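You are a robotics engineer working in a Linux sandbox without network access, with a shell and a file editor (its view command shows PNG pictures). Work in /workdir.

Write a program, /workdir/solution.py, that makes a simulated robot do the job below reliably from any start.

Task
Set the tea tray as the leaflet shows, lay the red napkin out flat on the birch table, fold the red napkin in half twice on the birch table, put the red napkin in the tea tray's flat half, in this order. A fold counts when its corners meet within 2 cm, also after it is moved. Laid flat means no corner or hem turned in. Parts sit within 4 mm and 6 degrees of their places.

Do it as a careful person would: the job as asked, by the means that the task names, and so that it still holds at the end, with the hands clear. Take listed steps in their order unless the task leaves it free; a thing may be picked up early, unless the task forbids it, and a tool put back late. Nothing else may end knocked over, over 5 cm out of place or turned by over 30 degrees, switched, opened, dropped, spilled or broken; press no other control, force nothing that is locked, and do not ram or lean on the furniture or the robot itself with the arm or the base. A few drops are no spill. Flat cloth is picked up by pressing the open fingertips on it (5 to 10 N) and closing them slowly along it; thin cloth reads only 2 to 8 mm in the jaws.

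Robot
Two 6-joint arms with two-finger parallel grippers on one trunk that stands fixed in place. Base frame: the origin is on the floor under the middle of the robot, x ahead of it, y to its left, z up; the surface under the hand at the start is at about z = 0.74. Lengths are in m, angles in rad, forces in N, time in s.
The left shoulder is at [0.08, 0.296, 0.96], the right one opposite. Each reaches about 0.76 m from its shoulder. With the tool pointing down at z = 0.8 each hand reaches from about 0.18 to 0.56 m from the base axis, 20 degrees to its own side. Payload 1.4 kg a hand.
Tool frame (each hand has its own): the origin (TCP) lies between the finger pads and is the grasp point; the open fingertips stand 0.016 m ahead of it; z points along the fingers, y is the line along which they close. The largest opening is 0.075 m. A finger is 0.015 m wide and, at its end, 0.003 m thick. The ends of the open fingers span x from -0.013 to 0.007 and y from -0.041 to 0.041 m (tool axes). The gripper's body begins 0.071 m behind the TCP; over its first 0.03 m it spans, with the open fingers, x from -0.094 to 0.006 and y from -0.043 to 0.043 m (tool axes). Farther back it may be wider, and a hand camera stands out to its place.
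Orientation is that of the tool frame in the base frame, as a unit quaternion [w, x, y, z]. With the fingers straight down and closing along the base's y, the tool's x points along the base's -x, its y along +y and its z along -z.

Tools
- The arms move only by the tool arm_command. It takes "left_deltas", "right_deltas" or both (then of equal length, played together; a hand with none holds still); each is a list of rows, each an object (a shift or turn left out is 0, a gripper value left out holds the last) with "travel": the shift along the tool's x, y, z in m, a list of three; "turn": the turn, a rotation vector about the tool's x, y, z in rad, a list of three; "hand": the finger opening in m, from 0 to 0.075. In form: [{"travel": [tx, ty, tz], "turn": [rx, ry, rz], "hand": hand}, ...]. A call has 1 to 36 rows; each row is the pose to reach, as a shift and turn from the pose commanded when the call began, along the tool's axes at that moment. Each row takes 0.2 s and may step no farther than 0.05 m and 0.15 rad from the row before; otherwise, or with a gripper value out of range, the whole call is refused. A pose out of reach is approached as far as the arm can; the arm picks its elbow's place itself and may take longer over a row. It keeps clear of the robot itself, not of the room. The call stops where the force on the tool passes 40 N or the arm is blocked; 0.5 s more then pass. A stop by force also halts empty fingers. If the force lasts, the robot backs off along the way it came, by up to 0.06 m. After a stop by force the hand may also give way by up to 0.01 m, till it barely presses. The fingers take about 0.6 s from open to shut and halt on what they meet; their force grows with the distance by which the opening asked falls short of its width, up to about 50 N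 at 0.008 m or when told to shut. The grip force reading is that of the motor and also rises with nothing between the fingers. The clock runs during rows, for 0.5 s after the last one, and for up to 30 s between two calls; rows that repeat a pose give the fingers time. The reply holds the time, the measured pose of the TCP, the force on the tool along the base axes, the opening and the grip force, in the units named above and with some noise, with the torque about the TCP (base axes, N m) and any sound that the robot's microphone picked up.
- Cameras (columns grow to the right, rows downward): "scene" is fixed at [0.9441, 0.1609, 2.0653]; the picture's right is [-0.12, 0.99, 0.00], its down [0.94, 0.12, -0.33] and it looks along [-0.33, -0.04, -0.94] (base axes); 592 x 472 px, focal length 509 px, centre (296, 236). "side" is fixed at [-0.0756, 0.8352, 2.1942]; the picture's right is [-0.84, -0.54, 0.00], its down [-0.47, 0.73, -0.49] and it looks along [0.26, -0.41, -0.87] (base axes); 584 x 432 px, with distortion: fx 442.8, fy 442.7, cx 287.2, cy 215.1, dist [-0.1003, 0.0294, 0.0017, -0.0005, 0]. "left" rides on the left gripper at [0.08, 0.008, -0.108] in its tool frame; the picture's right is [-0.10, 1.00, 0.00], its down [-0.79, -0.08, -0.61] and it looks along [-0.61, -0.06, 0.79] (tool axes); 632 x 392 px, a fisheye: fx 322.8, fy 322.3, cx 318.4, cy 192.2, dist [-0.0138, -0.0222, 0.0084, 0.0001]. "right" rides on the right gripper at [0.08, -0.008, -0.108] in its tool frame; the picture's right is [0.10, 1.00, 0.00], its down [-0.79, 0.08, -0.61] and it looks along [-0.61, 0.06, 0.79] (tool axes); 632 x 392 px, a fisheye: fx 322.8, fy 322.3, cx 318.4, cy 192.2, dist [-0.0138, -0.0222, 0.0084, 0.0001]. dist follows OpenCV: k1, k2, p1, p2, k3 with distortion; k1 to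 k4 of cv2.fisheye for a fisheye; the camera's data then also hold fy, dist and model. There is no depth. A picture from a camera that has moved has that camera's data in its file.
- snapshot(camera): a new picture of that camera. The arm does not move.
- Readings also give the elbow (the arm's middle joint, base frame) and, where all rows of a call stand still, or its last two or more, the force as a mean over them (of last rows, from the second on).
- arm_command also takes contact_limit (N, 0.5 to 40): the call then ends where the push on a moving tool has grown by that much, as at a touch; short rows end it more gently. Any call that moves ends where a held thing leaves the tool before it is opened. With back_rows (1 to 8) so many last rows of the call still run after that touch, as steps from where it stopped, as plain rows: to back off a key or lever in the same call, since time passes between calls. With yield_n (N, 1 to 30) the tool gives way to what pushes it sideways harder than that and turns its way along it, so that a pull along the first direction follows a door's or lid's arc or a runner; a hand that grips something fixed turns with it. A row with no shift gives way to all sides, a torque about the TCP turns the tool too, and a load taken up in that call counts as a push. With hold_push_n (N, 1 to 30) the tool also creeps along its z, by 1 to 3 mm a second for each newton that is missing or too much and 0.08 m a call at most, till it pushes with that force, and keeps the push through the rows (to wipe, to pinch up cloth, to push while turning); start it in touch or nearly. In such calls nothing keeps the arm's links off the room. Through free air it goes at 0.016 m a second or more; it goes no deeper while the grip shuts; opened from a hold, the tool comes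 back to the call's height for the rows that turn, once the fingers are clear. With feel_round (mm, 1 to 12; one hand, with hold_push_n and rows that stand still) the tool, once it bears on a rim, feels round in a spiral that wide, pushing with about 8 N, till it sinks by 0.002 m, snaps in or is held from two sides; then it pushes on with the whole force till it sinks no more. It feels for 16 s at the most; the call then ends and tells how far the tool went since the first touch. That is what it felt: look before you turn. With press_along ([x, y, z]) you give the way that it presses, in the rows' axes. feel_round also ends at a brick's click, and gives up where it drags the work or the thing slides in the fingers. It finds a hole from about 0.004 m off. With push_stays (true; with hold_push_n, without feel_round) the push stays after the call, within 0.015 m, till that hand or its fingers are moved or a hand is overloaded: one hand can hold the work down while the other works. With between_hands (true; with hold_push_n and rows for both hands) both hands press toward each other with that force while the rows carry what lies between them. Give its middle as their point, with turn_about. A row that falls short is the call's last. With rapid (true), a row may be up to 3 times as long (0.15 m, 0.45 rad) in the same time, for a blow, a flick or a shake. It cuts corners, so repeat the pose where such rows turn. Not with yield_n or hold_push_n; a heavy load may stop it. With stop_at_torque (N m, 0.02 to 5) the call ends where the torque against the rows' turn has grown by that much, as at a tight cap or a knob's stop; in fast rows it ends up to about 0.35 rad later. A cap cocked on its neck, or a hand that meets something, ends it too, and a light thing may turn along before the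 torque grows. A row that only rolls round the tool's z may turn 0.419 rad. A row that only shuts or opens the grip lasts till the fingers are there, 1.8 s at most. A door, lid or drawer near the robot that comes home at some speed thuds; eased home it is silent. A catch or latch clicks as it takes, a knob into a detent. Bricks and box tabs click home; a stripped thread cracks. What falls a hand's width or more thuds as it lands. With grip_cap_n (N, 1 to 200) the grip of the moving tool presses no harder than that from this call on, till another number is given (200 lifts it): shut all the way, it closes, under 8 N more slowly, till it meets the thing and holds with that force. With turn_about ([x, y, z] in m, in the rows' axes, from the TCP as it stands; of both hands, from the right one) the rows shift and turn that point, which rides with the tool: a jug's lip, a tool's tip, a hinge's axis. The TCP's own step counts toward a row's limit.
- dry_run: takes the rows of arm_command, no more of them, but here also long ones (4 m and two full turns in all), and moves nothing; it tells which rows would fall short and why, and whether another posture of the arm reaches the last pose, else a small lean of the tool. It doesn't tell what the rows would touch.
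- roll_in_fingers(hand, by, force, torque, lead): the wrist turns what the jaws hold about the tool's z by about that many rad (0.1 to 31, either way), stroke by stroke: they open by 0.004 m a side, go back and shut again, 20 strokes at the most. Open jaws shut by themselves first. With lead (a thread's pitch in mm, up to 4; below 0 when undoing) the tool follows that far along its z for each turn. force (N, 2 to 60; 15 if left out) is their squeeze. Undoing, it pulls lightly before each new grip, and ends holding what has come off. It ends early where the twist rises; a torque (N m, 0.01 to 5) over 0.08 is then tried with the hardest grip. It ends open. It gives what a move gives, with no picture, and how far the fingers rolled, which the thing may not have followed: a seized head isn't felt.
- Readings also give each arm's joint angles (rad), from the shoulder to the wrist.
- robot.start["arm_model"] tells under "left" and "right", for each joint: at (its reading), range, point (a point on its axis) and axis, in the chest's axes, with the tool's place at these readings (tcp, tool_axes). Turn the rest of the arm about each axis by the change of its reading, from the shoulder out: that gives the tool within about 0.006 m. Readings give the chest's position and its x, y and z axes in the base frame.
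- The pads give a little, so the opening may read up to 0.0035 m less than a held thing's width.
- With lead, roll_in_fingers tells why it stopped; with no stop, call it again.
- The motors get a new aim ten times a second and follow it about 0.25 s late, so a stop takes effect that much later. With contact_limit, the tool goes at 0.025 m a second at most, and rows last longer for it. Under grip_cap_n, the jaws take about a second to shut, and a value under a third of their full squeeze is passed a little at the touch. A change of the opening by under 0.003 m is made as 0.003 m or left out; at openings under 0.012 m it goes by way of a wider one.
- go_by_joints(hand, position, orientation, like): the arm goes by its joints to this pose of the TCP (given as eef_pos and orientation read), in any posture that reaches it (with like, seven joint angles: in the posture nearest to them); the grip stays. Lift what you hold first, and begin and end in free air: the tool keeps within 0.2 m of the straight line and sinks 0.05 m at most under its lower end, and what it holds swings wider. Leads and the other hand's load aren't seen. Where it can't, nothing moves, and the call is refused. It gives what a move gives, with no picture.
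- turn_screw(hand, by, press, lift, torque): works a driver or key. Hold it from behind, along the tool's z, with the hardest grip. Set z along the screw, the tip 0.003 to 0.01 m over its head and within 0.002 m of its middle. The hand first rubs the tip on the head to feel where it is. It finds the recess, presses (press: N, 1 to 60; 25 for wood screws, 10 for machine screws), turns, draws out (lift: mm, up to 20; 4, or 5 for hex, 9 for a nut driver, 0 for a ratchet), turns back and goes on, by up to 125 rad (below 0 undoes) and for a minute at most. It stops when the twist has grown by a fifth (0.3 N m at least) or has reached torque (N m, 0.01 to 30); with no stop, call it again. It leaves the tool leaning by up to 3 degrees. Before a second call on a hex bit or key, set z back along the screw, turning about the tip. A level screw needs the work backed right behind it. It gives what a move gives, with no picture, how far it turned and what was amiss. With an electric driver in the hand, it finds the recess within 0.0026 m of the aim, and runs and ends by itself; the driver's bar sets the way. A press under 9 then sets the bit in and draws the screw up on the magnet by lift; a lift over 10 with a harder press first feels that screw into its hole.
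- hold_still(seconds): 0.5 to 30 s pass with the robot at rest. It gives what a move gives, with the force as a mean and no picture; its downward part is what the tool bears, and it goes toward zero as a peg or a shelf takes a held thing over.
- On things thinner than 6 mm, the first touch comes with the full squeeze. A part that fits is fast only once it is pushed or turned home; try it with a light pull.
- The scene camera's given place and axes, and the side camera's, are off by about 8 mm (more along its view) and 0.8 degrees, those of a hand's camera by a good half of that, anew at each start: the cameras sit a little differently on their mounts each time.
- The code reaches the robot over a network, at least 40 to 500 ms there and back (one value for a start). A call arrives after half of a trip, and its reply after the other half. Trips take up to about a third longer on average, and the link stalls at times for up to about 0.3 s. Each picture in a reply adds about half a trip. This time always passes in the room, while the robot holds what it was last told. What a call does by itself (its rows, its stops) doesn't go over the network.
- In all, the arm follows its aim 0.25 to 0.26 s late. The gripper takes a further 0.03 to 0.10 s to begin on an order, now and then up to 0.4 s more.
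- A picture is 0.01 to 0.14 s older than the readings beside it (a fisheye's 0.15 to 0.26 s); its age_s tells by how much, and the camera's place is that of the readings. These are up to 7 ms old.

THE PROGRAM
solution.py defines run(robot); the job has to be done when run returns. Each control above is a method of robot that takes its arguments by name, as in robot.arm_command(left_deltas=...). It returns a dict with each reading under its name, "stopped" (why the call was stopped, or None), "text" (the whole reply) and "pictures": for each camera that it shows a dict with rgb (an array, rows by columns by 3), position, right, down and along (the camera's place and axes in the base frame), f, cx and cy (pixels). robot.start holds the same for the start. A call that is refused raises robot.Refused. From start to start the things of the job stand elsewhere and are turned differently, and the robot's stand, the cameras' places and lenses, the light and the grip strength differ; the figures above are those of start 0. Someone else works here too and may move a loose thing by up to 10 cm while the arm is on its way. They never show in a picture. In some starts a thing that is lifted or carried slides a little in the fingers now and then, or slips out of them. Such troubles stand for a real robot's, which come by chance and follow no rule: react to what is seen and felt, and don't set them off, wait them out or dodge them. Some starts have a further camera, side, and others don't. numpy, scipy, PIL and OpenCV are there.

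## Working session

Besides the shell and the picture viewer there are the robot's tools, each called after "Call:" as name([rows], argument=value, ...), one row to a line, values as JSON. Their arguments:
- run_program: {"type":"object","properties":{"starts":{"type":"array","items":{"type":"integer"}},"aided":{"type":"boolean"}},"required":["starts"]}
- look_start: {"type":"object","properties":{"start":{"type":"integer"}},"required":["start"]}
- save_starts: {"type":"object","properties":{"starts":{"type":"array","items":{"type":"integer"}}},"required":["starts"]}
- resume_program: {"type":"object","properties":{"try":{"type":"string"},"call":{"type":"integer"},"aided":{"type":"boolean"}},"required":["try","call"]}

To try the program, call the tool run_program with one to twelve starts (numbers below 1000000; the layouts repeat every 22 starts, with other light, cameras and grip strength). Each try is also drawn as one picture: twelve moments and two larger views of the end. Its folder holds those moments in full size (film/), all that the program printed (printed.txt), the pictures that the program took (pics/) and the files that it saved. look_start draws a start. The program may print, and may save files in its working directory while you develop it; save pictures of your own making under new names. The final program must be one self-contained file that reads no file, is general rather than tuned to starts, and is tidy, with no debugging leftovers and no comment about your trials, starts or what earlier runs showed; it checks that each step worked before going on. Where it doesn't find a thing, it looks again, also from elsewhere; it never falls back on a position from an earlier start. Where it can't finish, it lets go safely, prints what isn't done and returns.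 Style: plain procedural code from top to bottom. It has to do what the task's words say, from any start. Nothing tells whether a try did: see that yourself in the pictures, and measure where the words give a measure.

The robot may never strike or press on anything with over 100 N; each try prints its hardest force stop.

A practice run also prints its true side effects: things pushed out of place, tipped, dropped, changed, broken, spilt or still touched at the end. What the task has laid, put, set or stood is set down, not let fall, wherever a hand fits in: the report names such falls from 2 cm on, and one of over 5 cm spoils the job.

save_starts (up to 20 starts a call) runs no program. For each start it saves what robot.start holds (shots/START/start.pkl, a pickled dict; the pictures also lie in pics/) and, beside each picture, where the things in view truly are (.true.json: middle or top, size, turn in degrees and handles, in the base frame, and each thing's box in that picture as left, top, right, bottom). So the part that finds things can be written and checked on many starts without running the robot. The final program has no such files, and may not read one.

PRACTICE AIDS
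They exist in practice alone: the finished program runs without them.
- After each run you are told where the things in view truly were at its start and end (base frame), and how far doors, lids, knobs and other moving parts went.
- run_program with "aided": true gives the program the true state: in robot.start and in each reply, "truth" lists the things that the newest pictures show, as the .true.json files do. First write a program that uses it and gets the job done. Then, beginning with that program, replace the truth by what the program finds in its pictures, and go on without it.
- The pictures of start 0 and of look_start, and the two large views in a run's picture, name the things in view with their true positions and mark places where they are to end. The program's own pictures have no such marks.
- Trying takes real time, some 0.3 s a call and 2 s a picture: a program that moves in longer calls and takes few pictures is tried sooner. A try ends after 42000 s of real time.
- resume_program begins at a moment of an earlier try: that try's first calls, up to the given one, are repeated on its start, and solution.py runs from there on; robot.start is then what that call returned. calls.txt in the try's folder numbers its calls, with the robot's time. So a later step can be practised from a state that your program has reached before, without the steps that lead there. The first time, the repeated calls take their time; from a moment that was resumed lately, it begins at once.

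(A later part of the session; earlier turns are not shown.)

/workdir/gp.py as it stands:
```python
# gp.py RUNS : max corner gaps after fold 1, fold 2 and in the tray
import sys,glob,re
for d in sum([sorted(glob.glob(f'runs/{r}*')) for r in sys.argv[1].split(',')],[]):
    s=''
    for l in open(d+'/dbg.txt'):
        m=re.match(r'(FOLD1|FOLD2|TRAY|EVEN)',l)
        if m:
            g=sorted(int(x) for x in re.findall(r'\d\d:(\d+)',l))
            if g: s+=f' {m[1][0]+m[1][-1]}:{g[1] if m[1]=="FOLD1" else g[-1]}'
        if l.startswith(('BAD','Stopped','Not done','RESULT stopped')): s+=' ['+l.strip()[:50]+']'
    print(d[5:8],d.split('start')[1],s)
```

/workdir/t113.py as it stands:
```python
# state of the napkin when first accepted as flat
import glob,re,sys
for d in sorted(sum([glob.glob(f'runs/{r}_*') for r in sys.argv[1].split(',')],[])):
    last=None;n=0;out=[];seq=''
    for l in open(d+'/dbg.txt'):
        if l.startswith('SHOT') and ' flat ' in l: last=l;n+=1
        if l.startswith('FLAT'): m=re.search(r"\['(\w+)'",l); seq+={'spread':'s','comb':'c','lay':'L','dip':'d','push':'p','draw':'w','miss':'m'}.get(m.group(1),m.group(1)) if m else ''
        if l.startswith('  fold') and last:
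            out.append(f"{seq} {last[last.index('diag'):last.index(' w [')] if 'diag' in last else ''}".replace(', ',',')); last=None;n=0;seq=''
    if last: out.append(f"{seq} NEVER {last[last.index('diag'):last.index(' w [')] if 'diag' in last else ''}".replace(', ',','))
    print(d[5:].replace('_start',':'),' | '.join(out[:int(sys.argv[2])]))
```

Call:
run_program(starts=[341,345,346,347,348,349,350,351,354,359,360,364], aided=true)

```text
start 341: the program ran to its end; ended at 1082 s after 655 calls; force stops 0; side effects: none; picture: runs/123_start341/film.png
truly, at the start (base frame, m): wooden tea tray middle [0.612, 0.294, 0.751], turned -97.0 degrees; tea cup middle [0.397, 0.529, 0.784], turned -122.0 degrees; mint tea tin middle [0.415, 0.234, 0.778], turned -90.0 degrees; sugar pot middle [0.365, 0.141, 0.768], turned -120.0 degrees; tea infuser middle [0.385, 0.414, 0.775], turned -2.0 degrees; cup lid middle [0.425, 0.322, 0.763], turned 83.0 degrees; sugar pot lid middle [0.361, 0.062, 0.753], turned 37.0 degrees; red napkin middle [0.515, -0.267, 0.757], its own corners [[0.525, -0.186, 0.763], [0.566, -0.271, 0.741], [0.558, -0.402, 0.741], [0.401, -0.204, 0.741]], 37% lying open; birch table top [0.73, 0.12, 0.74], turned -90.0 degrees; tea tray's flat half top [0.603, 0.218, 0.745], turned -97.0 degrees; drying board middle [0.415, 0.29, 0.744], turned -90.0 degrees
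truly, at the end (base frame, m): wooden tea tray middle [0.611, 0.298, 0.751], turned -98.0 degrees; tea cup middle [0.573, 0.408, 0.781], turned -141.0 degrees; mint tea tin middle [0.683, 0.431, 0.775], turned -69.0 degrees; sugar pot middle [0.672, 0.351, 0.767], turned -70.0 degrees; tea infuser middle [0.573, 0.408, 0.8], turned -6.0 degrees; cup lid middle [0.572, 0.408, 0.835], turned 89.0 degrees; sugar pot lid middle [0.673, 0.352, 0.791], turned 45.0 degrees; red napkin middle [0.61, 0.234, 0.752], its own corners [[0.545, 0.152, 0.746], [0.546, 0.162, 0.754], [0.538, 0.161, 0.747], [0.539, 0.156, 0.746]], 25% lying open; birch table top [0.73, 0.12, 0.74], turned -90.0 degrees; tea tray's flat half top [0.601, 0.222, 0.745], turned -98.0 degrees; moisture meter middle [0.35, -0.667, 0.91], turned 90.0 degrees; copper watering jug middle [0.138, -0.731, 0.962], turned -70.0 degrees; drying board middle [0.415, 0.29, 0.744], turned -90.0 degrees; soaking bowl middle [-0.07, -0.68, 0.928], turned 90.0 degrees; seed jar lid middle [0.01, -0.85, 0.984], turned 90.0 degrees; seed jar middle [0.01, -0.85, 0.944], turned 90.0 degrees

start 345: the program ran to its end; ended at 950 s after 554 calls; force stops 0; side effects: none; picture: runs/123_start345/film.png
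truly, at the start (base frame, m): wooden tea tray middle [0.521, 0.302, 0.751], turned -89.0 degrees; tea cup middle [0.311, 0.53, 0.784], turned -168.0 degrees; mint tea tin middle [0.315, 0.234, 0.778], turned -90.0 degrees; sugar pot middle [0.315, 0.154, 0.77], turned -90.0 degrees; tea infuser middle [0.28, 0.407, 0.775], turned -37.0 degrees; cup lid middle [0.279, 0.306, 0.763], turned -10.0 degrees; sugar pot lid middle [0.315, 0.077, 0.757], turned -90.0 degrees; red napkin middle [0.459, -0.304, 0.758], its own corners [[0.457, -0.199, 0.761], [0.507, -0.289, 0.741], [0.547, -0.42, 0.741], [0.343, -0.276, 0.741]], 34% lying open; birch table top [0.63, 0.12, 0.74], turned -90.0 degrees; tea tray's flat half top [0.523, 0.226, 0.745], turned -89.0 degrees; drying board middle [0.315, 0.29, 0.744], turned -90.0 degrees
truly, at the end (base frame, m): wooden tea tray middle [0.521, 0.302, 0.751], turned -89.0 degrees; tea cup middle [0.466, 0.405, 0.781], turned 165.0 degrees; mint tea tin middle [0.571, 0.443, 0.775], turned -30.0 degrees; sugar pot middle [0.573, 0.364, 0.767], turned -39.0 degrees; tea infuser middle [0.465, 0.405, 0.8], turned -79.0 degrees; cup lid middle [0.464, 0.405, 0.835], turned -58.0 degrees; sugar pot lid middle [0.573, 0.363, 0.791], turned -43.0 degrees; red napkin middle [0.513, 0.224, 0.748], its own corners [[0.435, 0.156, 0.746], [0.44, 0.156, 0.753], [0.43, 0.162, 0.747], [0.431, 0.16, 0.746]], 26% lying open; birch table top [0.63, 0.12, 0.74], turned -90.0 degrees; tea tray's flat half top [0.523, 0.226, 0.745], turned -89.0 degrees; moisture meter middle [0.25, -0.667, 0.91], turned 90.0 degrees; copper watering jug middle [0.038, -0.731, 0.962], turned -70.0 degrees; drying board middle [0.315, 0.29, 0.744], turned -90.0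 degrees; seedling tray middle [0.52, -0.71, 0.934], turned 90.0 degrees

start 346: the program ran to its end; ended at 1790 s after 1133 calls; force stops 0; side effects: none; picture: runs/123_start346/film.png
truly, at the start (base frame, m): wooden tea tray middle [0.567, 0.345, 0.751], turned -92.0 degrees; tea cup middle [0.346, 0.582, 0.784], turned 22.0 degrees; mint tea tin middle [0.389, 0.28, 0.778], turned -134.0 degrees; sugar pot middle [0.404, 0.207, 0.77], turned -3.0 degrees; tea infuser middle [0.309, 0.482, 0.772], turned 103.0 degrees; cup lid middle [0.335, 0.383, 0.763], turned -16.0 degrees; sugar pot lid middle [0.365, 0.127, 0.757], turned -90.0 degrees; red napkin middle [0.479, -0.256, 0.761], its own corners [[0.551, -0.165, 0.753], [0.498, -0.248, 0.741], [0.519, -0.4, 0.768], [0.386, -0.196, 0.741]], 32% lying open; birch table top [0.68, 0.17, 0.74], turned -90.0 degrees; tea tray's flat half top [0.565, 0.269, 0.745], turned -92.0 degrees; drying board middle [0.365, 0.34, 0.744], turned -90.0 degrees
truly, at the end (base frame, m): wooden tea tray middle [0.567, 0.345, 0.751], turned -92.0 degrees; tea cup middle [0.518, 0.451, 0.781], turned -14.0 degrees; mint tea tin middle [0.625, 0.483, 0.775], turned -113.0 degrees; sugar pot middle [0.623, 0.404, 0.767], turned 22.0 degrees; tea infuser middle [0.518, 0.451, 0.8], turned 54.0 degrees; cup lid middle [0.518, 0.45, 0.835], turned -16.0 degrees; sugar pot lid middle [0.623, 0.404, 0.791], turned -48.0 degrees; red napkin middle [0.425, -0.108, 0.741], its own corners [[0.29, -0.274, 0.744], [0.253, 0.019, 0.743], [0.561, 0.064, 0.741], [0.59, -0.245, 0.743]], 98% lying open; birch table top [0.68, 0.17, 0.74], turned -90.0 degrees; tea tray's flat half top [0.565, 0.269, 0.745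], turned -92.0 degrees; moisture meter middle [0.3, -0.617, 0.91], turned 90.0 degrees; copper watering jug middle [0.088, -0.681, 0.962], turned -70.0 degrees; drying board middle [0.365, 0.34, 0.744], turned -90.0 degrees; soaking bowl middle [-0.12, -0.63, 0.928], turned 90.0 degrees; seedling tray middle [0.57, -0.66, 0.934], turned 90.0 degrees; seed jar lid middle [-0.04, -0.8, 0.984], turned 90.0 degrees

start 347: the program ran to its end; ended at 1229 s after 817 calls; force stops 0; side effects: none; picture: runs/123_start347/film.png
truly, at the start (base frame, m): wooden tea tray middle [0.512, 0.347, 0.751], turned -92.0 degrees; tea cup middle [0.369, 0.578, 0.781], turned 4.0 degrees; mint tea tin middle [0.348, 0.274, 0.778], turned 120.0 degrees; sugar pot middle [0.283, 0.195, 0.77], turned -26.0 degrees; tea infuser middle [0.308, 0.497, 0.775], turned -91.0 degrees; cup lid middle [0.315, 0.37, 0.763], turned -90.0 degrees; sugar pot lid middle [0.266, 0.117, 0.754], turned 129.0 degrees; red napkin middle [0.385, -0.264, 0.759], its own corners [[0.43, -0.159, 0.754], [0.407, -0.272, 0.741], [0.399, -0.417, 0.764], [0.332, -0.197, 0.741]], 30% lying open; birch table top [0.63, 0.17, 0.74], turned -90.0 degrees; tea tray's flat half top [0.51, 0.271, 0.745], turned -92.0 degrees; drying board middle [0.315, 0.34, 0.744], turned -90.0 degrees
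truly, at the end (base frame, m): wooden tea tray middle [0.512, 0.348, 0.751], turned -92.0 degrees; tea cup middle [0.461, 0.453, 0.781], turned -11.0 degrees; mint tea tin middle [0.569, 0.485, 0.775], turned 145.0 degrees; sugar pot middle [0.564, 0.409, 0.767], turned 54.0 degrees; tea infuser middle [0.461, 0.453, 0.8], turned -108.0 degrees; cup lid middle [0.461, 0.451, 0.835], turned -85.0 degrees; sugar pot lid middle [0.564, 0.409, 0.791], turned 63.0 degrees; red napkin middle [0.513, 0.276, 0.747], its own corners [[0.438, 0.202, 0.746], [0.441, 0.205, 0.751], [0.434, 0.204, 0.748], [0.435, 0.205, 0.747]], 27% lying open; birch table top [0.63, 0.17, 0.74], turned -90.0 degrees; tea tray's flat half top [0.51, 0.271, 0.745], turned -92.0 degrees; moisture meter middle [0.25, -0.617, 0.91], turned 90.0 degrees; copper watering jug middle [0.038, -0.681, 0.962], turned -70.0 degrees; drying board middle [0.315, 0.34, 0.744], turned -90.0 degrees; seedling tray middle [0.52, -0.66, 0.934], turned 90.0 degrees; soaking bowl middle [-0.17, -0.63, 0.928], turned 90.0 degrees

start 348: the program ran to its end; ended at 925 s after 601 calls; force stops 0; side effects: none; picture: runs/123_start348/film.png
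truly, at the start (base frame, m): wooden tea tray middle [0.51, 0.28, 0.751], turned -90.0 degrees; tea cup middle [0.28, 0.523, 0.784], turned -36.0 degrees; mint tea tin middle [0.287, 0.224, 0.778], turned 73.0 degrees; sugar pot middle [0.366, 0.229, 0.767], turned -149.0 degrees; tea infuser middle [0.277, 0.395, 0.775], turned -7.0 degrees; cup lid middle [0.315, 0.32, 0.763], turned -90.0 degrees; sugar pot lid middle [0.279, 0.072, 0.757], turned -150.0 degrees; red napkin middle [0.372, -0.265, 0.76], its own corners [[0.409, -0.164, 0.755], [0.388, -0.268, 0.741], [0.401, -0.412, 0.77], [0.314, -0.208, 0.741]], 30% lying open; birch table top [0.63, 0.12, 0.74], turned -90.0 degrees; tea tray's flat half top [0.51, 0.204, 0.745], turned -90.0 degrees; drying board middle [0.315, 0.29, 0.744], turned -90.0 degrees
truly, at the end (base frame, m): wooden tea tray middle [0.51, 0.28, 0.751], turned -90.0 degrees; tea cup middle [0.457, 0.383, 0.781], turned -88.0 degrees; mint tea tin middle [0.561, 0.42, 0.775], turned 148.0 degrees; sugar pot middle [0.561, 0.341, 0.767], turned -132.0 degrees; tea infuser middle [0.456, 0.382, 0.8], turned -66.0 degrees; cup lid middle [0.456, 0.382, 0.835], turned -83.0 degrees; sugar pot lid middle [0.56, 0.34, 0.791], turned -84.0 degrees; red napkin middle [0.522, 0.201, 0.749], its own corners [[0.463, 0.119, 0.749], [0.456, 0.12, 0.747], [0.46, 0.118, 0.747], [0.46, 0.116, 0.746]], 26% lying open; birch table top [0.63, 0.12, 0.74], turned -90.0 degrees; tea tray's flat half top [0.51, 0.204, 0.745], turned -90.0 degrees; moisture meter middle [0.25, -0.667, 0.91], turned 90.0 degrees; copper watering jug middle [0.038, -0.731, 0.962], turned -70.0 degrees; drying board middle [0.315, 0.29, 0.744], turned -90.0 degrees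; seedling tray middle [0.52, -0.71, 0.934], turned 90.0 degrees; soaking bowl middle [-0.17, -0.68, 0.928], turned 90.0 degrees

start 349: the program ran to its end; ended at 643 s after 400 calls; force stops 0; side effects: none; picture: runs/123_start349/film.png
truly, at the start (base frame, m): wooden tea tray middle [0.569, 0.386, 0.751], turned -89.0 degrees; tea cup middle [0.392, 0.622, 0.784], turned 116.0 degrees; mint tea tin middle [0.386, 0.323, 0.778], turned -13.0 degrees; sugar pot middle [0.308, 0.314, 0.766], turned -29.0 degrees; tea infuser middle [0.347, 0.53, 0.775], turned -67.0 degrees; cup lid middle [0.317, 0.448, 0.761], turned -91.0 degrees; sugar pot lid middle [0.403, 0.227, 0.757], turned -162.0 degrees; red napkin middle [0.453, -0.17, 0.757], its own corners [[0.474, -0.061, 0.75], [0.472, -0.166, 0.74], [0.53, -0.309, 0.767], [0.334, -0.137, 0.741]], 35% lying open; birch table top [0.68, 0.22, 0.74], turned -90.0 degrees; tea tray's flat half top [0.571, 0.309, 0.745], turned -89.0 degrees; drying board middle [0.365, 0.39, 0.744], turned -90.0 degrees
truly, at the end (base frame, m): wooden tea tray middle [0.569, 0.386, 0.751], turned -89.0 degrees; tea cup middle [0.515, 0.489, 0.781], turned 94.0 degrees; mint tea tin middle [0.621, 0.526, 0.775], turned 6.0 degrees; sugar pot middle [0.622, 0.448, 0.767], turned -92.0 degrees; tea infuser middle [0.428, 0.573, 0.766], turned -24.0 degrees; cup lid middle [0.317, 0.448, 0.761], turned -91.0 degrees; sugar pot lid middle [0.621, 0.448, 0.791], turned -134.0 degrees; red napkin middle [0.453, -0.17, 0.757], its own corners [[0.474, -0.061, 0.75], [0.472, -0.166, 0.74], [0.53, -0.309, 0.767], [0.334, -0.137, 0.741]], 35% lying open; birch table top [0.68, 0.22, 0.74], turned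 -90.0 degrees; tea tray's flat half top [0.571, 0.309, 0.745], turned -89.0 degrees; moisture meter middle [0.3, -0.567, 0.91], turned 90.0 degrees; copper watering jug middle [0.088, -0.631, 0.962], turned -70.0 degrees; drying board middle [0.365, 0.39, 0.744], turned -90.0 degrees; soaking bowl middle [-0.12, -0.58, 0.928], turned 90.0 degrees; seedling tray middle [0.57, -0.61, 0.934], turned 90.0 degrees; seed jar lid middle [-0.04, -0.75, 0.984], turned 90.0 degrees

start 350: the program ran to its end; ended at 1035 s after 630 calls; force stops 0; side effects: none; picture: runs/123_start350/film.png
truly, at the start (base frame, m): wooden tea tray middle [0.568, 0.291, 0.751], turned -92.0 degrees; tea cup middle [0.363, 0.521, 0.784], turned 32.0 degrees; mint tea tin middle [0.365, 0.234, 0.778], turned -90.0 degrees; sugar pot middle [0.336, 0.152, 0.77], turned -163.0 degrees; tea infuser middle [0.399, 0.413, 0.775], turned 170.0 degrees; cup lid middle [0.344, 0.319, 0.763], turned -148.0 degrees; sugar pot lid middle [0.365, 0.077, 0.757], turned -90.0 degrees; red napkin middle [0.426, -0.322, 0.758], its own corners [[0.483, -0.221, 0.753], [0.465, -0.342, 0.741], [0.438, -0.483, 0.743], [0.309, -0.253, 0.741]], 35% lying open; birch table top [0.68, 0.12, 0.74], turned -90.0 degrees; tea tray's flat half top [0.565, 0.215, 0.745], turned -92.0 degrees; drying board middle [0.365, 0.29, 0.744], turned -90.0 degrees
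truly, at the end (base frame, m): wooden tea tray middle [0.568, 0.291, 0.751], turned -92.0 degrees; tea cup middle [0.519, 0.396, 0.781], turned 7.0 degrees; mint tea tin middle [0.627, 0.43, 0.775], turned -64.0 degrees; sugar pot middle [0.622, 0.35, 0.767], turned -114.0 degrees; tea infuser middle [0.518, 0.396, 0.8], turned 162.0 degrees; cup lid middle [0.517, 0.395, 0.835], turned -140.0 degrees; sugar pot lid middle [0.622, 0.35, 0.791], turned -48.0 degrees; red napkin middle [0.567, 0.217, 0.748], its own corners [[0.485, 0.151, 0.746], [0.491, 0.154, 0.75], [0.483, 0.154, 0.747], [0.482, 0.152, 0.746]], 26% lying open; birch table top [0.68, 0.12, 0.74], turned -90.0 degrees; tea tray's flat half top [0.565, 0.215, 0.745], turned -92.0 degrees; moisture meter middle [0.3, -0.667, 0.91], turned 90.0 degrees; copper watering jug middle [0.088, -0.731, 0.962], turned -70.0 degrees; drying board middle [0.365, 0.29, 0.744], turned -90.0 degrees; soaking bowl middle [-0.12, -0.68, 0.928], turned 90.0 degrees; seedling tray middle [0.57, -0.71, 0.934], turned 90.0 degrees

start 351: the program ran to its end; ended at 1098 s after 594 calls; force stops 0; side effects: none; picture: runs/123_start351/film.png
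truly, at the start (base frame, m): wooden tea tray middle [0.569, 0.347, 0.751], turned -89.0 degrees; tea cup middle [0.331, 0.563, 0.784], turned 162.0 degrees; mint tea tin middle [0.391, 0.368, 0.778], turned 86.0 degrees; sugar pot middle [0.419, 0.198, 0.767], turned 100.0 degrees; tea infuser middle [0.339, 0.469, 0.775], turned 103.0 degrees; cup lid middle [0.311, 0.385, 0.76], turned -81.0 degrees; sugar pot lid middle [0.34, 0.218, 0.757], turned 117.0 degrees; red napkin middle [0.498, -0.238, 0.756], its own corners [[0.586, -0.15, 0.751], [0.523, -0.23, 0.741], [0.501, -0.39, 0.741], [0.418, -0.155, 0.741]], 36% lying open; birch table top [0.68, 0.17, 0.74], turned -90.0 degrees; tea tray's flat half top [0.57, 0.27, 0.745], turned -89.0 degrees; drying board middle [0.365, 0.34, 0.744], turned -90.0 degrees
truly, at the end (base frame, m): wooden tea tray middle [0.569, 0.347, 0.751], turned -89.0 degrees; tea cup middle [0.515, 0.449, 0.781], turned 136.0 degrees; mint tea tin middle [0.62, 0.488, 0.775], turned 93.0 degrees; sugar pot middle [0.621, 0.41, 0.767], turned 128.0 degrees; tea infuser middle [0.515, 0.449, 0.8], turned 90.0 degrees; cup lid middle [0.514, 0.449, 0.835], turned -125.0 degrees; sugar pot lid middle [0.621, 0.411, 0.791], turned 157.0 degrees; red napkin middle [0.576, 0.266, 0.748], its own corners [[0.504, 0.194, 0.746], [0.504, 0.193, 0.748], [0.497, 0.193, 0.747], [0.499, 0.195, 0.746]], 26% lying open; birch table top [0.68, 0.17, 0.74], turned -90.0 degrees; tea tray's flat half top [0.57, 0.27, 0.745], turned -89.0 degrees; moisture meter middle [0.3, -0.617, 0.91], turned 90.0 degrees; copper watering jug middle [0.088, -0.681, 0.962], turned -70.0 degrees; drying board middle [0.365, 0.34, 0.744], turned -90.0 degrees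; soaking bowl middle [-0.12, -0.63, 0.928], turned 90.0 degrees; seedling tray middle [0.57, -0.66, 0.934], turned 90.0 degrees; seed jar lid middle [-0.04, -0.8, 0.984], turned 90.0 degrees

start 354: the program ran to its end; ended at 939 s after 626 calls; force stops 0; side effects: none; picture: runs/123_start354/film.png
truly, at the start (base frame, m): wooden tea tray middle [0.506, 0.338, 0.751], turned -89.0 degrees; tea cup middle [0.294, 0.544, 0.784], turned 162.0 degrees; mint tea tin middle [0.306, 0.262, 0.778], turned -24.0 degrees; sugar pot middle [0.303, 0.187, 0.77], turned -137.0 degrees; tea infuser middle [0.293, 0.449, 0.775], turned -5.0 degrees; cup lid middle [0.281, 0.362, 0.763], turned 121.0 degrees; sugar pot lid middle [0.277, 0.111, 0.757], turned 56.0 degrees; red napkin middle [0.441, -0.239, 0.758], its own corners [[0.493, -0.146, 0.749], [0.486, -0.255, 0.741], [0.436, -0.402, 0.741], [0.358, -0.151, 0.741]], 37% lying open; birch table top [0.63, 0.17, 0.74], turned -90.0 degrees; tea tray's flat half top [0.508, 0.261, 0.745], turned -89.0 degrees; drying board middle [0.315, 0.34, 0.744], turned -90.0 degrees
truly, at the end (base frame, m): wooden tea tray middle [0.506, 0.338, 0.751], turned -89.0 degrees; tea cup middle [0.451, 0.44, 0.781], turned 121.0 degrees; mint tea tin middle [0.554, 0.478, 0.775], turned 49.0 degrees; sugar pot middle [0.558, 0.401, 0.767], turned -86.0 degrees; tea infuser middle [0.452, 0.44, 0.8], turned -17.0 degrees; cup lid middle [0.452, 0.44, 0.835], turned 80.0 degrees; sugar pot lid middle [0.557, 0.402, 0.791], turned 137.0 degrees; red napkin middle [0.499, 0.267, 0.748], its own corners [[0.417, 0.198, 0.746], [0.422, 0.205, 0.754], [0.415, 0.204, 0.747], [0.416, 0.203, 0.746]],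 26% lying open; birch table top [0.63, 0.17, 0.74], turned -90.0 degrees; tea tray's flat half top [0.508, 0.262, 0.745], turned -89.0 degrees; moisture meter middle [0.25, -0.617, 0.91], turned 90.0 degrees; copper watering jug middle [0.038, -0.681, 0.962], turned -70.0 degrees; drying board middle [0.315, 0.34, 0.744], turned -90.0 degrees; seedling tray middle [0.52, -0.66, 0.934], turned 90.0 degrees; soaking bowl middle [-0.17, -0.63, 0.928], turned 90.0 degrees

start 359: the program ran to its end; ended at 1889 s after 1182 calls; force stops 0; side effects: none; picture: runs/123_start359/film.png
truly, at the start (base frame, m): wooden tea tray middle [0.664, 0.275, 0.751], turned -96.0 degrees; tea cup middle [0.444, 0.467, 0.784], turned -176.0 degrees; mint tea tin middle [0.41, 0.175, 0.775], turned -36.0 degrees; sugar pot middle [0.465, 0.104, 0.77], turned -90.0 degrees; tea infuser middle [0.406, 0.366, 0.771], turned 122.0 degrees; cup lid middle [0.468, 0.256, 0.763], turned -102.0 degrees; sugar pot lid middle [0.448, -0.021, 0.754], turned 94.0 degrees; red napkin middle [0.521, -0.326, 0.76], its own corners [[0.564, -0.22, 0.749], [0.545, -0.319, 0.741], [0.542, -0.467, 0.778], [0.465, -0.266, 0.741]], 32% lying open; birch table top [0.78, 0.07, 0.74], turned -90.0 degrees; tea tray's flat half top [0.656, 0.199, 0.745], turned -96.0 degrees; drying board middle [0.465, 0.24, 0.744], turned -90.0 degrees
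truly, at the end (base frame, m): wooden tea tray middle [0.664, 0.275, 0.751], turned -96.0 degrees; tea cup middle [0.624, 0.384, 0.781], turned 177.0 degrees; mint tea tin middle [0.732, 0.409, 0.775], turned 41.0 degrees; sugar pot middle [0.724, 0.331, 0.767], turned -58.0 degrees; tea infuser middle [0.623, 0.385, 0.8], turned 120.0 degrees; cup lid middle [0.624, 0.385, 0.835], turned -87.0 degrees; sugar pot lid middle [0.725, 0.331, 0.791], turned -179.0 degrees; red napkin middle [0.562, -0.208, 0.741], its own corners [[0.717, -0.365, 0.741], [0.693, -0.074, 0.741], [0.406, -0.055, 0.741], [0.408, -0.356, 0.756]], 98% lying open; birch table top [0.78, 0.07, 0.74], turned -90.0 degrees; tea tray's flat half top [0.656, 0.199, 0.745], turned -96.0 degrees; moisture meter middle [0.4, -0.717, 0.91], turned 90.0 degrees; copper watering jug middle [0.188, -0.781, 0.962], turned -70.0 degrees; soaking bowl middle [-0.02, -0.73, 0.928], turned 90.0 degrees; drying board middle [0.465, 0.24, 0.744], turned -90.0 degrees

start 360: the program ran to its end; ended at 1869 s after 992 calls; force stops 0; side effects: none; picture: runs/123_start360/film.png
truly, at the start (base frame, m): wooden tea tray middle [0.56, 0.23, 0.751], turned -90.0 degrees; tea cup middle [0.343, 0.505, 0.781], turned -78.0 degrees; mint tea tin middle [0.381, 0.192, 0.778], turned 75.0 degrees; sugar pot middle [0.308, 0.122, 0.766], turned 0.0 degrees; tea infuser middle [0.395, 0.366, 0.775], turned -42.0 degrees; cup lid middle [0.365, 0.27, 0.763], turned -90.0 degrees; sugar pot lid middle [0.365, 0.027, 0.757], turned -90.0 degrees; red napkin middle [0.475, -0.334, 0.758], its own corners [[0.541, -0.241, 0.759], [0.506, -0.34, 0.74], [0.488, -0.467, 0.741], [0.382, -0.24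, 0.741]], 34% lying open; birch table top [0.68, 0.07, 0.74], turned -90.0 degrees; tea tray's flat half top [0.56, 0.154, 0.745], turned -90.0 degrees; drying board middle [0.365, 0.24, 0.744], turned -90.0 degrees
truly, at the end (base frame, m): wooden tea tray middle [0.559, 0.236, 0.751], turned -90.0 degrees; tea cup middle [0.506, 0.34, 0.781], turned -107.0 degrees; mint tea tin middle [0.612, 0.375, 0.775], turned 101.0 degrees; sugar pot middle [0.611, 0.296, 0.767], turned 65.0 degrees; tea infuser middle [0.505, 0.339, 0.8], turned -49.0 degrees; cup lid middle [0.505, 0.339, 0.835], turned -80.0 degrees; sugar pot lid middle [0.611, 0.295, 0.791], turned -48.0 degrees; red napkin middle [0.46, -0.203, 0.744], its own corners [[0.548, -0.296, 0.742], [0.338, -0.259, 0.746], [0.322, -0.296, 0.741], [0.56, -0.309, 0.741]], 48% lying open; birch table top [0.68, 0.07, 0.74], turned -90.0 degrees; tea tray's flat half top [0.559, 0.16, 0.745], turned -90.0 degrees; moisture meter middle [0.3, -0.717, 0.91], turned 90.0 degrees; copper watering jug middle [0.088, -0.781, 0.962], turned -70.0 degrees; drying board middle [0.365, 0.24, 0.744], turned -90.0 degrees; soaking bowl middle [-0.12, -0.73, 0.928], turned 90.0 degrees

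start 364: the program ran to its end; ended at 756 s after 500 calls; force stops 0; side effects: none; picture: runs/123_start364/film.png
truly, at the start (base frame, m): wooden tea tray middle [0.563, 0.294, 0.751], turned -92.0 degrees; tea cup middle [0.417, 0.553, 0.781], turned -53.0 degrees; mint tea tin middle [0.342, 0.226, 0.778], turned -7.0 degrees; sugar pot middle [0.313, 0.157, 0.767], turned -17.0 degrees; tea infuser middle [0.391, 0.425, 0.775], turned 56.0 degrees; cup lid middle [0.365, 0.32, 0.763], turned -90.0 degrees; sugar pot lid middle [0.315, 0.083, 0.754], turned 167.0 degrees; red napkin middle [0.453, -0.322, 0.757], its own corners [[0.495, -0.206, 0.766], [0.474, -0.309, 0.741], [0.489, -0.489, 0.741], [0.329, -0.26, 0.741]], 38% lying open; birch table top [0.68, 0.12, 0.74], turned -90.0 degrees; tea tray's flat half top [0.56, 0.218, 0.745], turned -92.0 degrees; drying board middle [0.365, 0.29, 0.744], turned -90.0 degrees
truly, at the end (base frame, m): wooden tea tray middle [0.626, -0.147, 0.751], turned -79.0 degrees; tea cup middle [0.363, 0.162, 0.782], turned -91.0 degrees; mint tea tin middle [0.651, 0.001, 0.775], turned 65.0 degrees; sugar pot middle [0.666, -0.077, 0.767], turned 75.0 degrees; tea infuser middle [0.374, 0.426, 0.775], turned 47.0 degrees; cup lid middle [0.334, 0.325, 0.763], turned -98.0 degrees; sugar pot lid middle [0.666, -0.077, 0.791], turned -147.0 degrees; red napkin middle [0.458, -0.338, 0.756], its own corners [[0.534, -0.27, 0.744], [0.482, -0.323, 0.741], [0.489, -0.489, 0.741], [0.328, -0.26, 0.741]], 38% lying open; birch table top [0.68, 0.12, 0.74], turned -90.0 degrees; tea tray's flat half top [0.64, -0.222, 0.745], turned -79.0 degrees; moisture meter middle [0.3, -0.667, 0.91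], turned 90.0 degrees; copper watering jug middle [0.088, -0.731, 0.962], turned -70.0 degrees; drying board middle [0.329, 0.296, 0.744], turned -98.0 degrees; soaking bowl middle [-0.12, -0.68, 0.928], turned 90.0 degrees; seedling tray middle [0.57, -0.71, 0.934], turned 90.0 degrees
```

```bash
cd /workdir; python3 gp.py 123 | cut -c1-200; python3 t113.py 123 4; sed -i "s|    try: log=pickle.load(open(d+'/log.pkl','rb'))|    try: log=sum((pickle.load(open(f,'rb')) for f in sorted(glob.glob(d+'/log*.pkl'))),[])|" t105.py; python3 t105.py 123; ls runs/123_start364
```

```text
123 341  F1:13 F2:13 TY:12
123 345  F1:11 F2:17 TY:13
123 346  F1:15 [BAD first fold] [Stopped: the napkin could not be laid flat. Not do]
123 347  F1:5 F2:8 TY:7
123 348  F1:27 F2:11 TY:7
123 349  [Stopped: the tea infuser could not be set in its p]
123 350  F1:9 F2:12 TY:10
123 351  F1:11 F2:11 TY:7
123 354  F1:9 F2:14 TY:11
123 359  F1:16 [BAD first fold] [Stopped: the napkin could not be laid flat. Not do]
123 360  F1:36 [BAD first fold] [Stopped: the napkin could not be laid flat. Not do]
123 364  [Stopped: the tea cup could not be set in its place]
123:341 scwmcpdw diag [446,431] z [1,6,1,1]
123:345 scLd diag [440,438] z [1,3,1,1]
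123:346 scLdw diag [445,433] z [1,1,1,1] | wscLwmcwmcLcLwLwmcLwLwL NEVER diag [384,362] z [-106,-130,1,3]
123:347 scwmcLdpdw diag [438,432] z [1,2,1,5]
123:348 scwwwLdw diag [435,438] z [1,1,1,1]
123:349 
123:350 scwLdpdw diag [441,434] z [1,1,1,1]
123:351 scpdw diag [445,435] z [1,1,1,1]
123:354 scmcLd diag [446,430] z [1,6,1,1]
123:359 scwLd diag [438,426] z [1,9,1,1] | wmcLwscLwmcwLwwLwwLwwLw NEVER diag [439,402] z [1,1,1,16]
123:360 scLdw diag [443,435] z [1,5,1,1] | cmcmcmcmcmcmcmcmcmcmcmc NEVER diag [226,228] z [2,6,1,1]
123:364 
123_start341 92 sugar pot tool[12, -1, 15] dz-18 tilt15 | 95 sugar pot tool[7, -1, 7] dz-8 tilt10 | 146 sugar pot tool[-3, -1, 6] dz-3 tilt2 | 189 sugar pot lid tool[-6, 3, 6] dz-5 tilt2 | 221 sugar pot lid tool[-2, 5, 5] dz-3 tilt1 | 274 tea cup tool[-3, -13, 4] dz-4 tilt0
123_start345 371 out? z0.762 | 537 out? z0.759
123_start346 595 out? z0.760 | 654 out? z0.760
123_start347 533 out? z0.759 | 800 out? z0.759
123_start348 584 out? z0.758
123_start349 108 sugar pot tool[3, -7, 0] dz-1 tilt1 | 282 OUT tea infuser z0.871 -> ([0.428, 0.573, 0.766], 80)
123_start350 83 mint tea tin tool[7, -9, -1] dz-2 tilt3 | 127 sugar pot tool[6, -8, 1] dz-4 tilt1 | 170 sugar pot lid tool[-2, -17, 1] dz-0 tilt2 | 217 tea cup tool[-4, 7, 0] dz2 tilt1 | 308 cup lid tool[2, -7, 1] dz-2 tilt2 | 398 out? z0.760 | 616 out? z0.764
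123_start351 578 out? z0.758
123_start354 610 out? z0.759
123_start359 97 sugar pot tool[-1, -9, 2] dz-1 tilt1 | 164 sugar pot tool[-3, 6, -3] dz4 tilt2 | 197 sugar pot tool[0, -8, 1] dz-0 tilt1 | 294 OUT tea cup z0.849 -> ([0.532, 0.434, 0.78], 10) | 1051 out? z0.765
123_start360 275 tea cup tool[1, -7, -2] dz2 tilt1
123_start364 53 mint tea tin tool[5, -5, 3] dz-5 tilt2 | 107 sugar pot tool[9, -3, 12] dz-15 tilt14 | 126 sugar pot tool[5, 1, 5] dz-7 tilt7 | 182 sugar pot tool[-10, 4, -2] dz6 tilt3 | 215 sugar pot tool[11, -8, 5] dz-9 tilt2 | 290 sugar pot lid tool[-3, -14, 2] dz0 tilt3 | 332 tea cup tool[13, 10, 29] dz-31 tilt7 | 348 tea cup tool[3, -18, -6] dz7 tilt11 | 351 tea cup tool[-4, 23, 2] dz-2 tilt3 | 355 tea cup tool[12, 7, 2] dz-6 tilt7 | 363 tea cup tool[-7, 1, -4] dz6 tilt4 | 372 tea cup tool[0, -6, -6] dz5 tilt2 | 380 tea cup tool[0, -6, -7] dz6 tilt13
calls.txt
dbg.txt
film
film.png
log00.pkl
log01.pkl
log02.pkl
pics
printed.txt
solution.py
states.pkl
```

```bash
cd /workdir && grep -v "sunk" runs/123_start364/dbg.txt | sed -n '/== tea cup/,$p' | sed -n '8,48p' | cut -c1-150; cat t102.py
```

```text
  look 324 [  0.9  305.     0.59  19.  ] [-1.7  1.3 -0.6 -2.2  7.3  2.9  0.2 -0.   0.7 -0.2 -0. ]
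    loose [0.4088 0.5572 0.7808] 12.9 0.81 ([0.417, 0.553, 0.781], 14)
  gripped 0.0555 ([0.418, 0.552, 0.781], 14)
  look 331 [  0.9  315.     0.64  21.  ] [-1.4  0.5  0.4 -1.7  8.   2.   0.2 -0.1  0.3 -0.1  0. ]
    held [11.8 -1.  51.6] [-14.8  -0.1] [0.69 0.79 0.79]
  tray moved? [0.587  0.1976 0.0273] [ 0.559   0.2971 -0.0286] (0.8022813688212928, 211)
  look 335 [  0.8  211.     0.71  22.  ] [-1.6  0.4 -0.  -0.7  6.   6.6 -0.1  0.4  0.   0.1 -0.1]
    held [11.8 -1.1 51.7] [-14.8  -0.2] [0.14 0.17 0.27 0.49]
  over [-27.3 106.2  35.5] 1.5 ([0.505, 0.408, 0.784], 7)
  tray moved? [ 0.5911  0.0961 -0.013 ] [0.587  0.198  0.0273] (0.84, 231)
  look 342 [  0.84 231.     0.81  25.  ] [ 0.1 -0.7 -2.3 -8.2  3.9  4.2  0.3  0.2 -0.6 -0.1  0.1]
    held [11.4 -1.4 51.4] [-15.   -0.2] [0.2  0.23 0.33 0.45]
  over [ -8.1 108.1  29.3] 1.6 ([0.531, 0.31, 0.778], 5)
  tray moved? [0.5895 0.0079 0.0145] [ 0.5914  0.0963 -0.0136] (0.8503184713375797, 267)
  look 350 [  0.85 267.     0.62  21.  ] [  7.8  -1.5  -4.5  -6.  -11.9  -8.3   0.7  -1.   -1.3  -0.    0.1]
    held [11.3 -1.6 51.3] [-15.   -0.2] [0.2  0.21 0.29 0.38]
  over [-18.  252.1  27.7] 11.3 ([0.516, 0.349, 0.78], 11)
  tray moved? [ 0.6037 -0.1037  0.0764] [0.5902 0.0069 0.0132] (0.8358778625954199, 219)
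  look 354 [  0.84 219.     0.44  14.  ] [  4.6   1.3  -4.1  -8.9 -13.1  12.7   0.4  -0.5   7.5  -0.1   0.1]
    held [11.4 -2.  51.4] [-15.   -0.3] [0.16 0.16 0.31 0.4 ]
  over [ -2.8 107.   23.7] 0.7 ([0.534, 0.101, 0.777], 3)
  !! 355 531.4 ["left hand out of reach, approached as far as the arm can: row 5 (row 5: the arm can't take that pose from this posture; short by 0.00
  !! 356 532.5 ["left hand out of reach, approached as far as the arm can: row 2 (row 2: the arm can't take that pose from this posture; short by 0.00
  !! 358 534.8 ["left hand out of reach, approached as far as the arm can: row 2 (row 2: the arm can't take that pose from this posture; short by 0.00
  !! 359 536.0 ["left hand out of reach, approached as far as the arm can: row 1 (row 1: the arm can't take that pose from this posture; short by 0.00
  tray moved? [ 0.6317 -0.1479  0.1643] [ 0.6041 -0.1042  0.0839] (0.8060836501901141, 212)
  look 362 [  0.81 212.     0.59  19.  ] [-2.1  1.7  3.1  8.  -4.  11.2 -0.5  0.1  4.3  0.   0.1]
    held [11.6 -2.1 51.6] [-15.   -0.3] [0.18 0.18 0.29 0.36]
  over [-11.2 105.8  25.1] 0.5 ([0.529, 0.057, 0.778], 4)
  !! 363 542.0 ["left hand out of reach, approached as far as the arm can: row 1 (row 1: the arm can't take that pose from this posture; short by 0.00
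  !! 364 543.1 ["left hand out of reach, approached as far as the arm can: row 2 (row 2: the arm can't take that pose from this posture; short by 0.01
  look 367 [  0.83 217.     0.58  19.  ] [ 2.1  4.8  2.7 -6.8 -6.5  7.4 -0.6 -0.3  7.   0.   0.1]
    held [11.7 -2.1 51.7] [-14.9  -0.3] [0.14 0.21 0.33 0.44]
  over [-13.  105.   28.7] 0.3 ([0.527, 0.055, 0.782], 4)
  !! 368 548.0 ["left hand out of reach, approached as far as the arm can: row 1 (row 1: the arm can't take that pose from this posture; short by 0.00
  !! 369 549.1 ["left hand out of reach, approached as far as the arm can: row 2 (row 2: the arm can't take that pose from this posture; short by 0.00
  !! 371 551.4 ["left hand out of reach, approached as far as the arm can: row 2 (row 2: the arm can't take that pose from this posture; short by 0.01
  aside 1.12 [0.369 0.071 0.748]
  look 375 [ 0.8  37.    0.54 30.  ] [ 3.1 -1.9 -6.8  3.6  8.2  1.1 -0.6 -0.8  2.4  0.   0. ]
    held [11.7 -2.2 51.7] [-15.   -0.3] [0.17 0.18 0.33 0.43]
  !! 376 560.0 stopped in row 3 (left hand): th (contact)
# t102.py RUN_startK a b name: left pictures in calls a..b with the part overlay (state after)
from dv import *
import sys
run=sys.argv[1]; log=load(run); K=calls(run); ims=[];L=[]; name=sys.argv[4]
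for c in K:
    if int(sys.argv[2])<=c<=int(sys.argv[3]) and log[c][0]=='snapshot':
        w=state(run,c); v=view_at(w,log,c); nxt=[k for k in K if k>c][0]; w2=state(run,nxt)
        v=dict(v,pose=w2['local']['left']@v['pose']) if v['name']=='left' else v
        im=np.uint8(255*(v['rgb']/255)**.8)
        t=v['truth'].get(name); ims.append(im[20:,130:510].copy()); L.append(f"{c} {t and (t['centre'],t['tilt'])}")
sheet(ims,'a',4,.85,L)
```

```bash
cd /workdir && python3 t102.py 123_start364 325 352 "tea cup"
```

```text
(no output)
```

View /workdir/v/a.png

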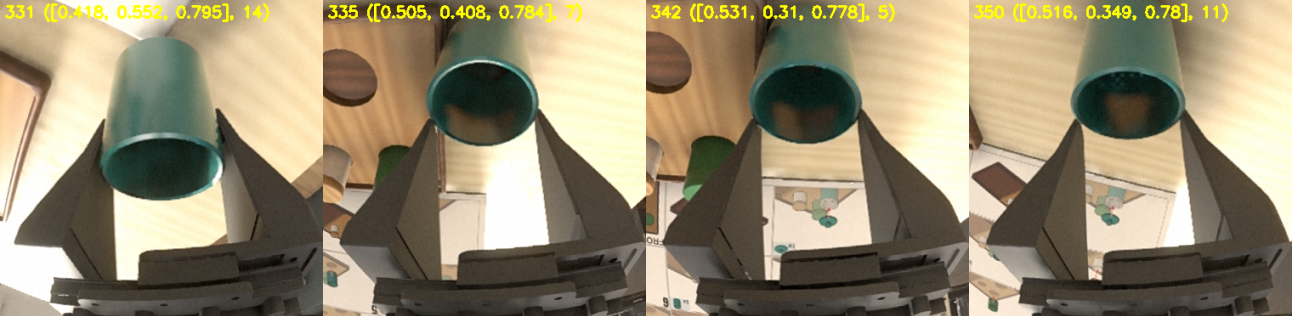

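```bash
cd /workdir && grep -H "^FOLD1" runs/11[456]_*/dbg.txt runs/123_*/dbg.txt | sed 's/runs.//; s/.dbg.txt:FOLD1//; s/_start/:/' | awk '{o=$1; for(i=2;i<=7;i++){split($i,a,":"); if(a[2]<100) o=o" "$i}; for(i=8;i<=NF;i++) o=o" "$i; print o}' | tr -d '.' | paste - - ; for d in runs/123_*; do sed -n '/== tea inf/,/SET/p' $d/dbg.txt | grep "over" | tail -1 | cut -c1-28; done | paste -s; grep -A22 "^  fold [0-9]" runs/123_start3{48,60}/dbg.txt | grep "pinch\|taut" | head -8 | cut -c1-170; cat t106.py t71.py
```

```text
114:287 21:13 30:9 [155 320 151 313] 4 0503	114:288 21:6 30:29 [135 314 149 303] 19 046
114:289 21:10 30:6 [149 313 156 311] 6 0495	114:290 21:7 30:3 [154 309 154 333] 4 0511
114:291 21:11 30:7 [157 318 150 316] 5 0507	114:292 21:10 30:7 [157 317 152 316] 4 0509
114:294 21:20 30:8 [141 311 152 316] 11 0481	114:295 21:11 30:5 [144 315 156 311] 11 049
114:296 21:25 30:8 [151 324 156 312] 15 0496	114:298 21:5 30:1 [156 311 156 317] 3 0509
114:300 21:8 30:6 [155 316 153 315] 5 0505	115:308 21:10 30:7 [154 310 154 319] 3 0504
115:310 21:12 30:3 [155 311 156 317] 3 0507	115:311 21:12 30:26 [155 317 154 305] 9 0496
115:312 21:9 30:3 [157 317 154 316] 5 0511	115:312 21:5 30:3 [154 314 154 313] 4 0501
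115:314 21:8 30:5 [155 314 154 315] 5 0506	115:314 21:3 30:6 [154 314 154 316] 3 0504
115:316 21:7 30:4 [157 313 151 317] 4 0504	115:318 21:8 30:12 [154 313 153 314] 4 05
115:321 21:11 30:11 [156 316 153 315] 4 0506	115:322 21:8 30:3 [153 315 153 315] 3 0502
115:323 21:6 30:7 [154 311 157 317] 4 0509	115:323 21:3 30:4 [156 311 154 317] 2 0506
115:329 21:7 30:5 [155 315 154 315] 2 0507	115:329 21:3 30:4 [155 316 155 317] 3 051
116:330 21:16 30:8 [154 312 153 313] 3 05	116:331 21:9 30:7 [153 314 153 314] 3 0501
116:333 21:17 30:9 [155 317 152 312] 5 0502	116:334 21:14 30:5 [155 316 155 317] 3 051
116:335 21:6 30:7 [153 314 152 313] 5 0496	116:336 21:11 30:26 [154 315 152 315] 3 05
116:337 21:7 30:25 [158 312 146 310] 12 0485	116:339 21:46 30:25 [161 335 150 316] 24 0515
116:339 10:10 32:21 [153 315 152 314] 10 0497	116:340 21:6 30:5 [154 314 154 314] 3 0503
116:343 21:7 30:9 [156 316 152 315] 6 0503	123:341 21:13 30:0 [152 314 153 313] 3 0498
123:345 21:11 30:5 [155 314 151 315] 5 05	123:346 21:15 30:15 [155 323 152 314] 6 0507
123:347 21:5 30:2 [154 309 154 316] 3 0499	123:348 10:2 32:27 [150 302 154 313] 5 0485
123:350 21:8 30:9 [155 316 154 315] 4 0506	123:351 21:11 30:9 [152 314 154 314] 3 05
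123:354 21:9 30:5 [150 312 150 313] 5 049	123:359 21:16 30:6 [153 284 150 284] 4 0447
123:360 21:28 30:36 [156 336 153 310] 19 0509	
  over [ 0.3  0.9 -1.3] 0.6 	  over [-0.6 -0.6 -0.5] 0.2 	  over [2.7 0.3 2.8] 9.8 ([0	  over [ 0.3 -0.3 -0.2] 0.2 	  over [ 5.8 -1.3  2.9] 11.1	  over [ 0.1 -0.6 -1. ] 0.2 	  over [ 1.4 -0.2 -0.7] 0.5 	  over [ 0.3 -0.3  0.9] 0.3 	  over [ 0.9  0.1 -0.4] 0.5 	  over [ 2.9  0.4 -0.9] 0.1 
runs/123_start348/dbg.txt-  pinch {'l': (0.0018, array([ 0.8,  2.5, -1.3])), 'r': (0.0018, array([ 4.2, -0.2, -1.8]))}
runs/123_start348/dbg.txt-  taut 1 [310. 296. 284.]
runs/123_start348/dbg.txt-  pinch {'l': (0.0032, array([ 3.5, -4.2, -1.5]))}
runs/123_start360/dbg.txt-  pinch {'l': (0.0021, array([ 1.2, -3.1, -1.5])), 'r': (0.0018, array([ 2.6, -1.4, -1.1]))}
runs/123_start360/dbg.txt-  taut 0 [301. 288. 300.]
# t106.py RUNS : fold-1 corner offsets (top minus bottom; across>0 = toward crease, along>0 = outward, z) per end, + pictures
from dv import *
import sys,dv
ims=[];L=[]
for d in sum([sorted(glob.glob(f'runs/{r}*')) for r in sys.argv[1].split(',')],[]):
    run=d[5:]; log=load(run); lines=open(d+'/dbg.txt').read().split('\n')
    for k,l in enumerate(lines):
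        if not(l.startswith('SHOT') and 'sides' in l and l.split()[2]=='fold1'): continue
        c=int(l.split()[1]); w=state(run,c); v=view_at(w,log,c); T=v['truth']; tb=w['places']['table']
        p=apply(on_table(tb)@inverse(on_table(np.r_[T['birch table']['top'][:2],0])),T['red napkin']['own_corners'])
        ac=np.r_[-w['trail'],0]; al=np.cross(UP,ac); o=np.argsort(-p@al); s=''; g=0
        for pair,sg in ((o[:2],1),(o[2:],-1)):
            a,b=sorted(pair,key=lambda i:p[i,2]); e=p[b]-p[a]; s+=f" {'R' if sg>0 else 'L'}[{e@ac*1000:4.0f}{sg*e@al*1000:4.0f}{e[2]*1000:3.0f} z{(p[a,2]-.74)*1000:2.0f}]"; g=max(g,np.linalg.norm(e))
        taut=[x for x in lines[:k] if x.startswith('  taut')][-1]; pin=[x for x in lines[:k] if x.startswith('  pinch')][-1]
        import re
        print(run[:3],run[9:],f'{g*1000:3.0f}',s,taut[6:],re.findall(r'\((0\.\d+),',pin),re.findall(r'\(-?\d+, -?\d+\)',[x for x in lines[:k] if x.startswith('  fold')][-1]).__str__().replace("'",''))
        if g>float(sys.argv[2])/1000 and v['name'] not in HANDS:
            m=napkin_outline(w,red_map(w,v)).mean(0); res=.0012; xs=m[0]+np.arange(.19,-.19,-res); ys=m[1]+np.arange(.17,-.17,-res)
            im=np.clip(top_view(v,v['rgb'],xs,ys,.004),0,255); im=np.uint8(255*(im/255)**.8).copy()
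            for i,q in enumerate(p): cv2.circle(im,(int((ys[0]-q[1])/res),int((xs[0]-q[0])/res)),2,[(0,0,255),(255,255,0),(0,255,255),(0,255,0)][i],-1)
            ims.append(im); L.append(f'{run[:3]} {run[9:]} {g*1000:.0f}')
    dv._L.clear()
sheet(ims,'a',5,.95,L)
# t71.py RUN_startK:first:last,.. cols scale : top views at the FLAT steps
from dv import *
import sys,dv,re
exec(open('t55.py').read().split('for d in')[0].split('ims=[];L=[]')[1])
ims=[];L=[]
for spec in sys.argv[1].split(','):
    run,a,b=spec.split(':'); log=load(run); lines=open(f'runs/{run}/dbg.txt').read().split('\n')
    S=[int(l.split()[1]) for l in lines if l.startswith('SHOT') and l.split()[2]=='flat']; F=[l for l in lines if l.startswith('FLAT')]
    for n in range(int(a),min(int(b),len(S))):
        c=S[n]; w=state(run,c); v=view_at(w,log,c); ims.append(top(w,v,v['truth'],-.02)); L.append(f"{run[9:]} {n} {(re.findall(chr(39)+'(.+?)'+chr(39),F[n]) or ['-'])[0]}")
    dv._L.clear()
sheet(ims,'a',int(sys.argv[2]),float(sys.argv[3]),L)
```

```bash
cd /workdir && python3 t106.py 123 14.5
```

```text
123 341  13  R[   6 -10  6 z 1] L[   1   1  0 z 1]  1 [311. 298. 284.] ['0.0019', '0.0019'] [(87, 30), (30, 36), (87, 20), (30, 40)]
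123 345  12  R[  -6 -10  4 z 1] L[   3   5  0 z 1]  1 [309. 294. 284.] ['0.0019', '0.0021'] [(-83, 0), (-150, 40), (-263, 10), (48, 34)]
123 346  16  R[  -3 -15  1 z 1] L[  12   8  1 z 1]  1 [322. 303. 301.] ['0.0019', '0.0016'] [(-269, 10), (30, 36), (-269, 20), (30, 40)]
123 347   5  R[   2  -5  2 z 1] L[   0  -2  1 z 1]  3 [334. 311. 282.] ['0.0019', '0.0019'] [(-80, 10), (-150, 36), (-260, 20), (30, 40)]
123 348  27  R[   1  -2  0 z 1] L[ -18   5 20 z 1]  1 [310. 296. 284.] ['0.0018', '0.0018'] [(-97, 0), (-150, 40), (83, 10), (48, 34)]
123 350   9  R[   2  -9  1 z 1] L[   9   2  0 z 1]  1 [329. 313. 301.] ['0.0019', '0.0015'] [(84, 0), (15, 36), (-268, 10), (15, 36)]
123 351  11  R[  -2 -11  0 z 1] L[   8   3  0 z 1]  1 [327. 309. 299.] ['0.0019', '0.0018'] [(90, 0), (15, 36), (90, 10), (12, 32)]
123 354   9  R[   1  -7  6 z 1] L[   5   0  0 z 1]  6 [314. 302. 299.] ['0.002', '0.0018'] [(-267, 10), (6, 50), (-267, 20), (12, 36)]
123 359  16  R[   5  -4 15 z-13] L[   4   4  3 z 3]  1 [307. 288. 286.] ['0.0023', '0.002'] [(-83, 30), (-147, 35), (-263, 10), (15, 36)]
123 360  37  R[   8 -27  6 z 1] L[  33  17  0 z 1]  0 [301. 288. 300.] ['0.0021', '0.0018'] [(83, 20), (15, 36), (-269, 10), (15, 36)]
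```

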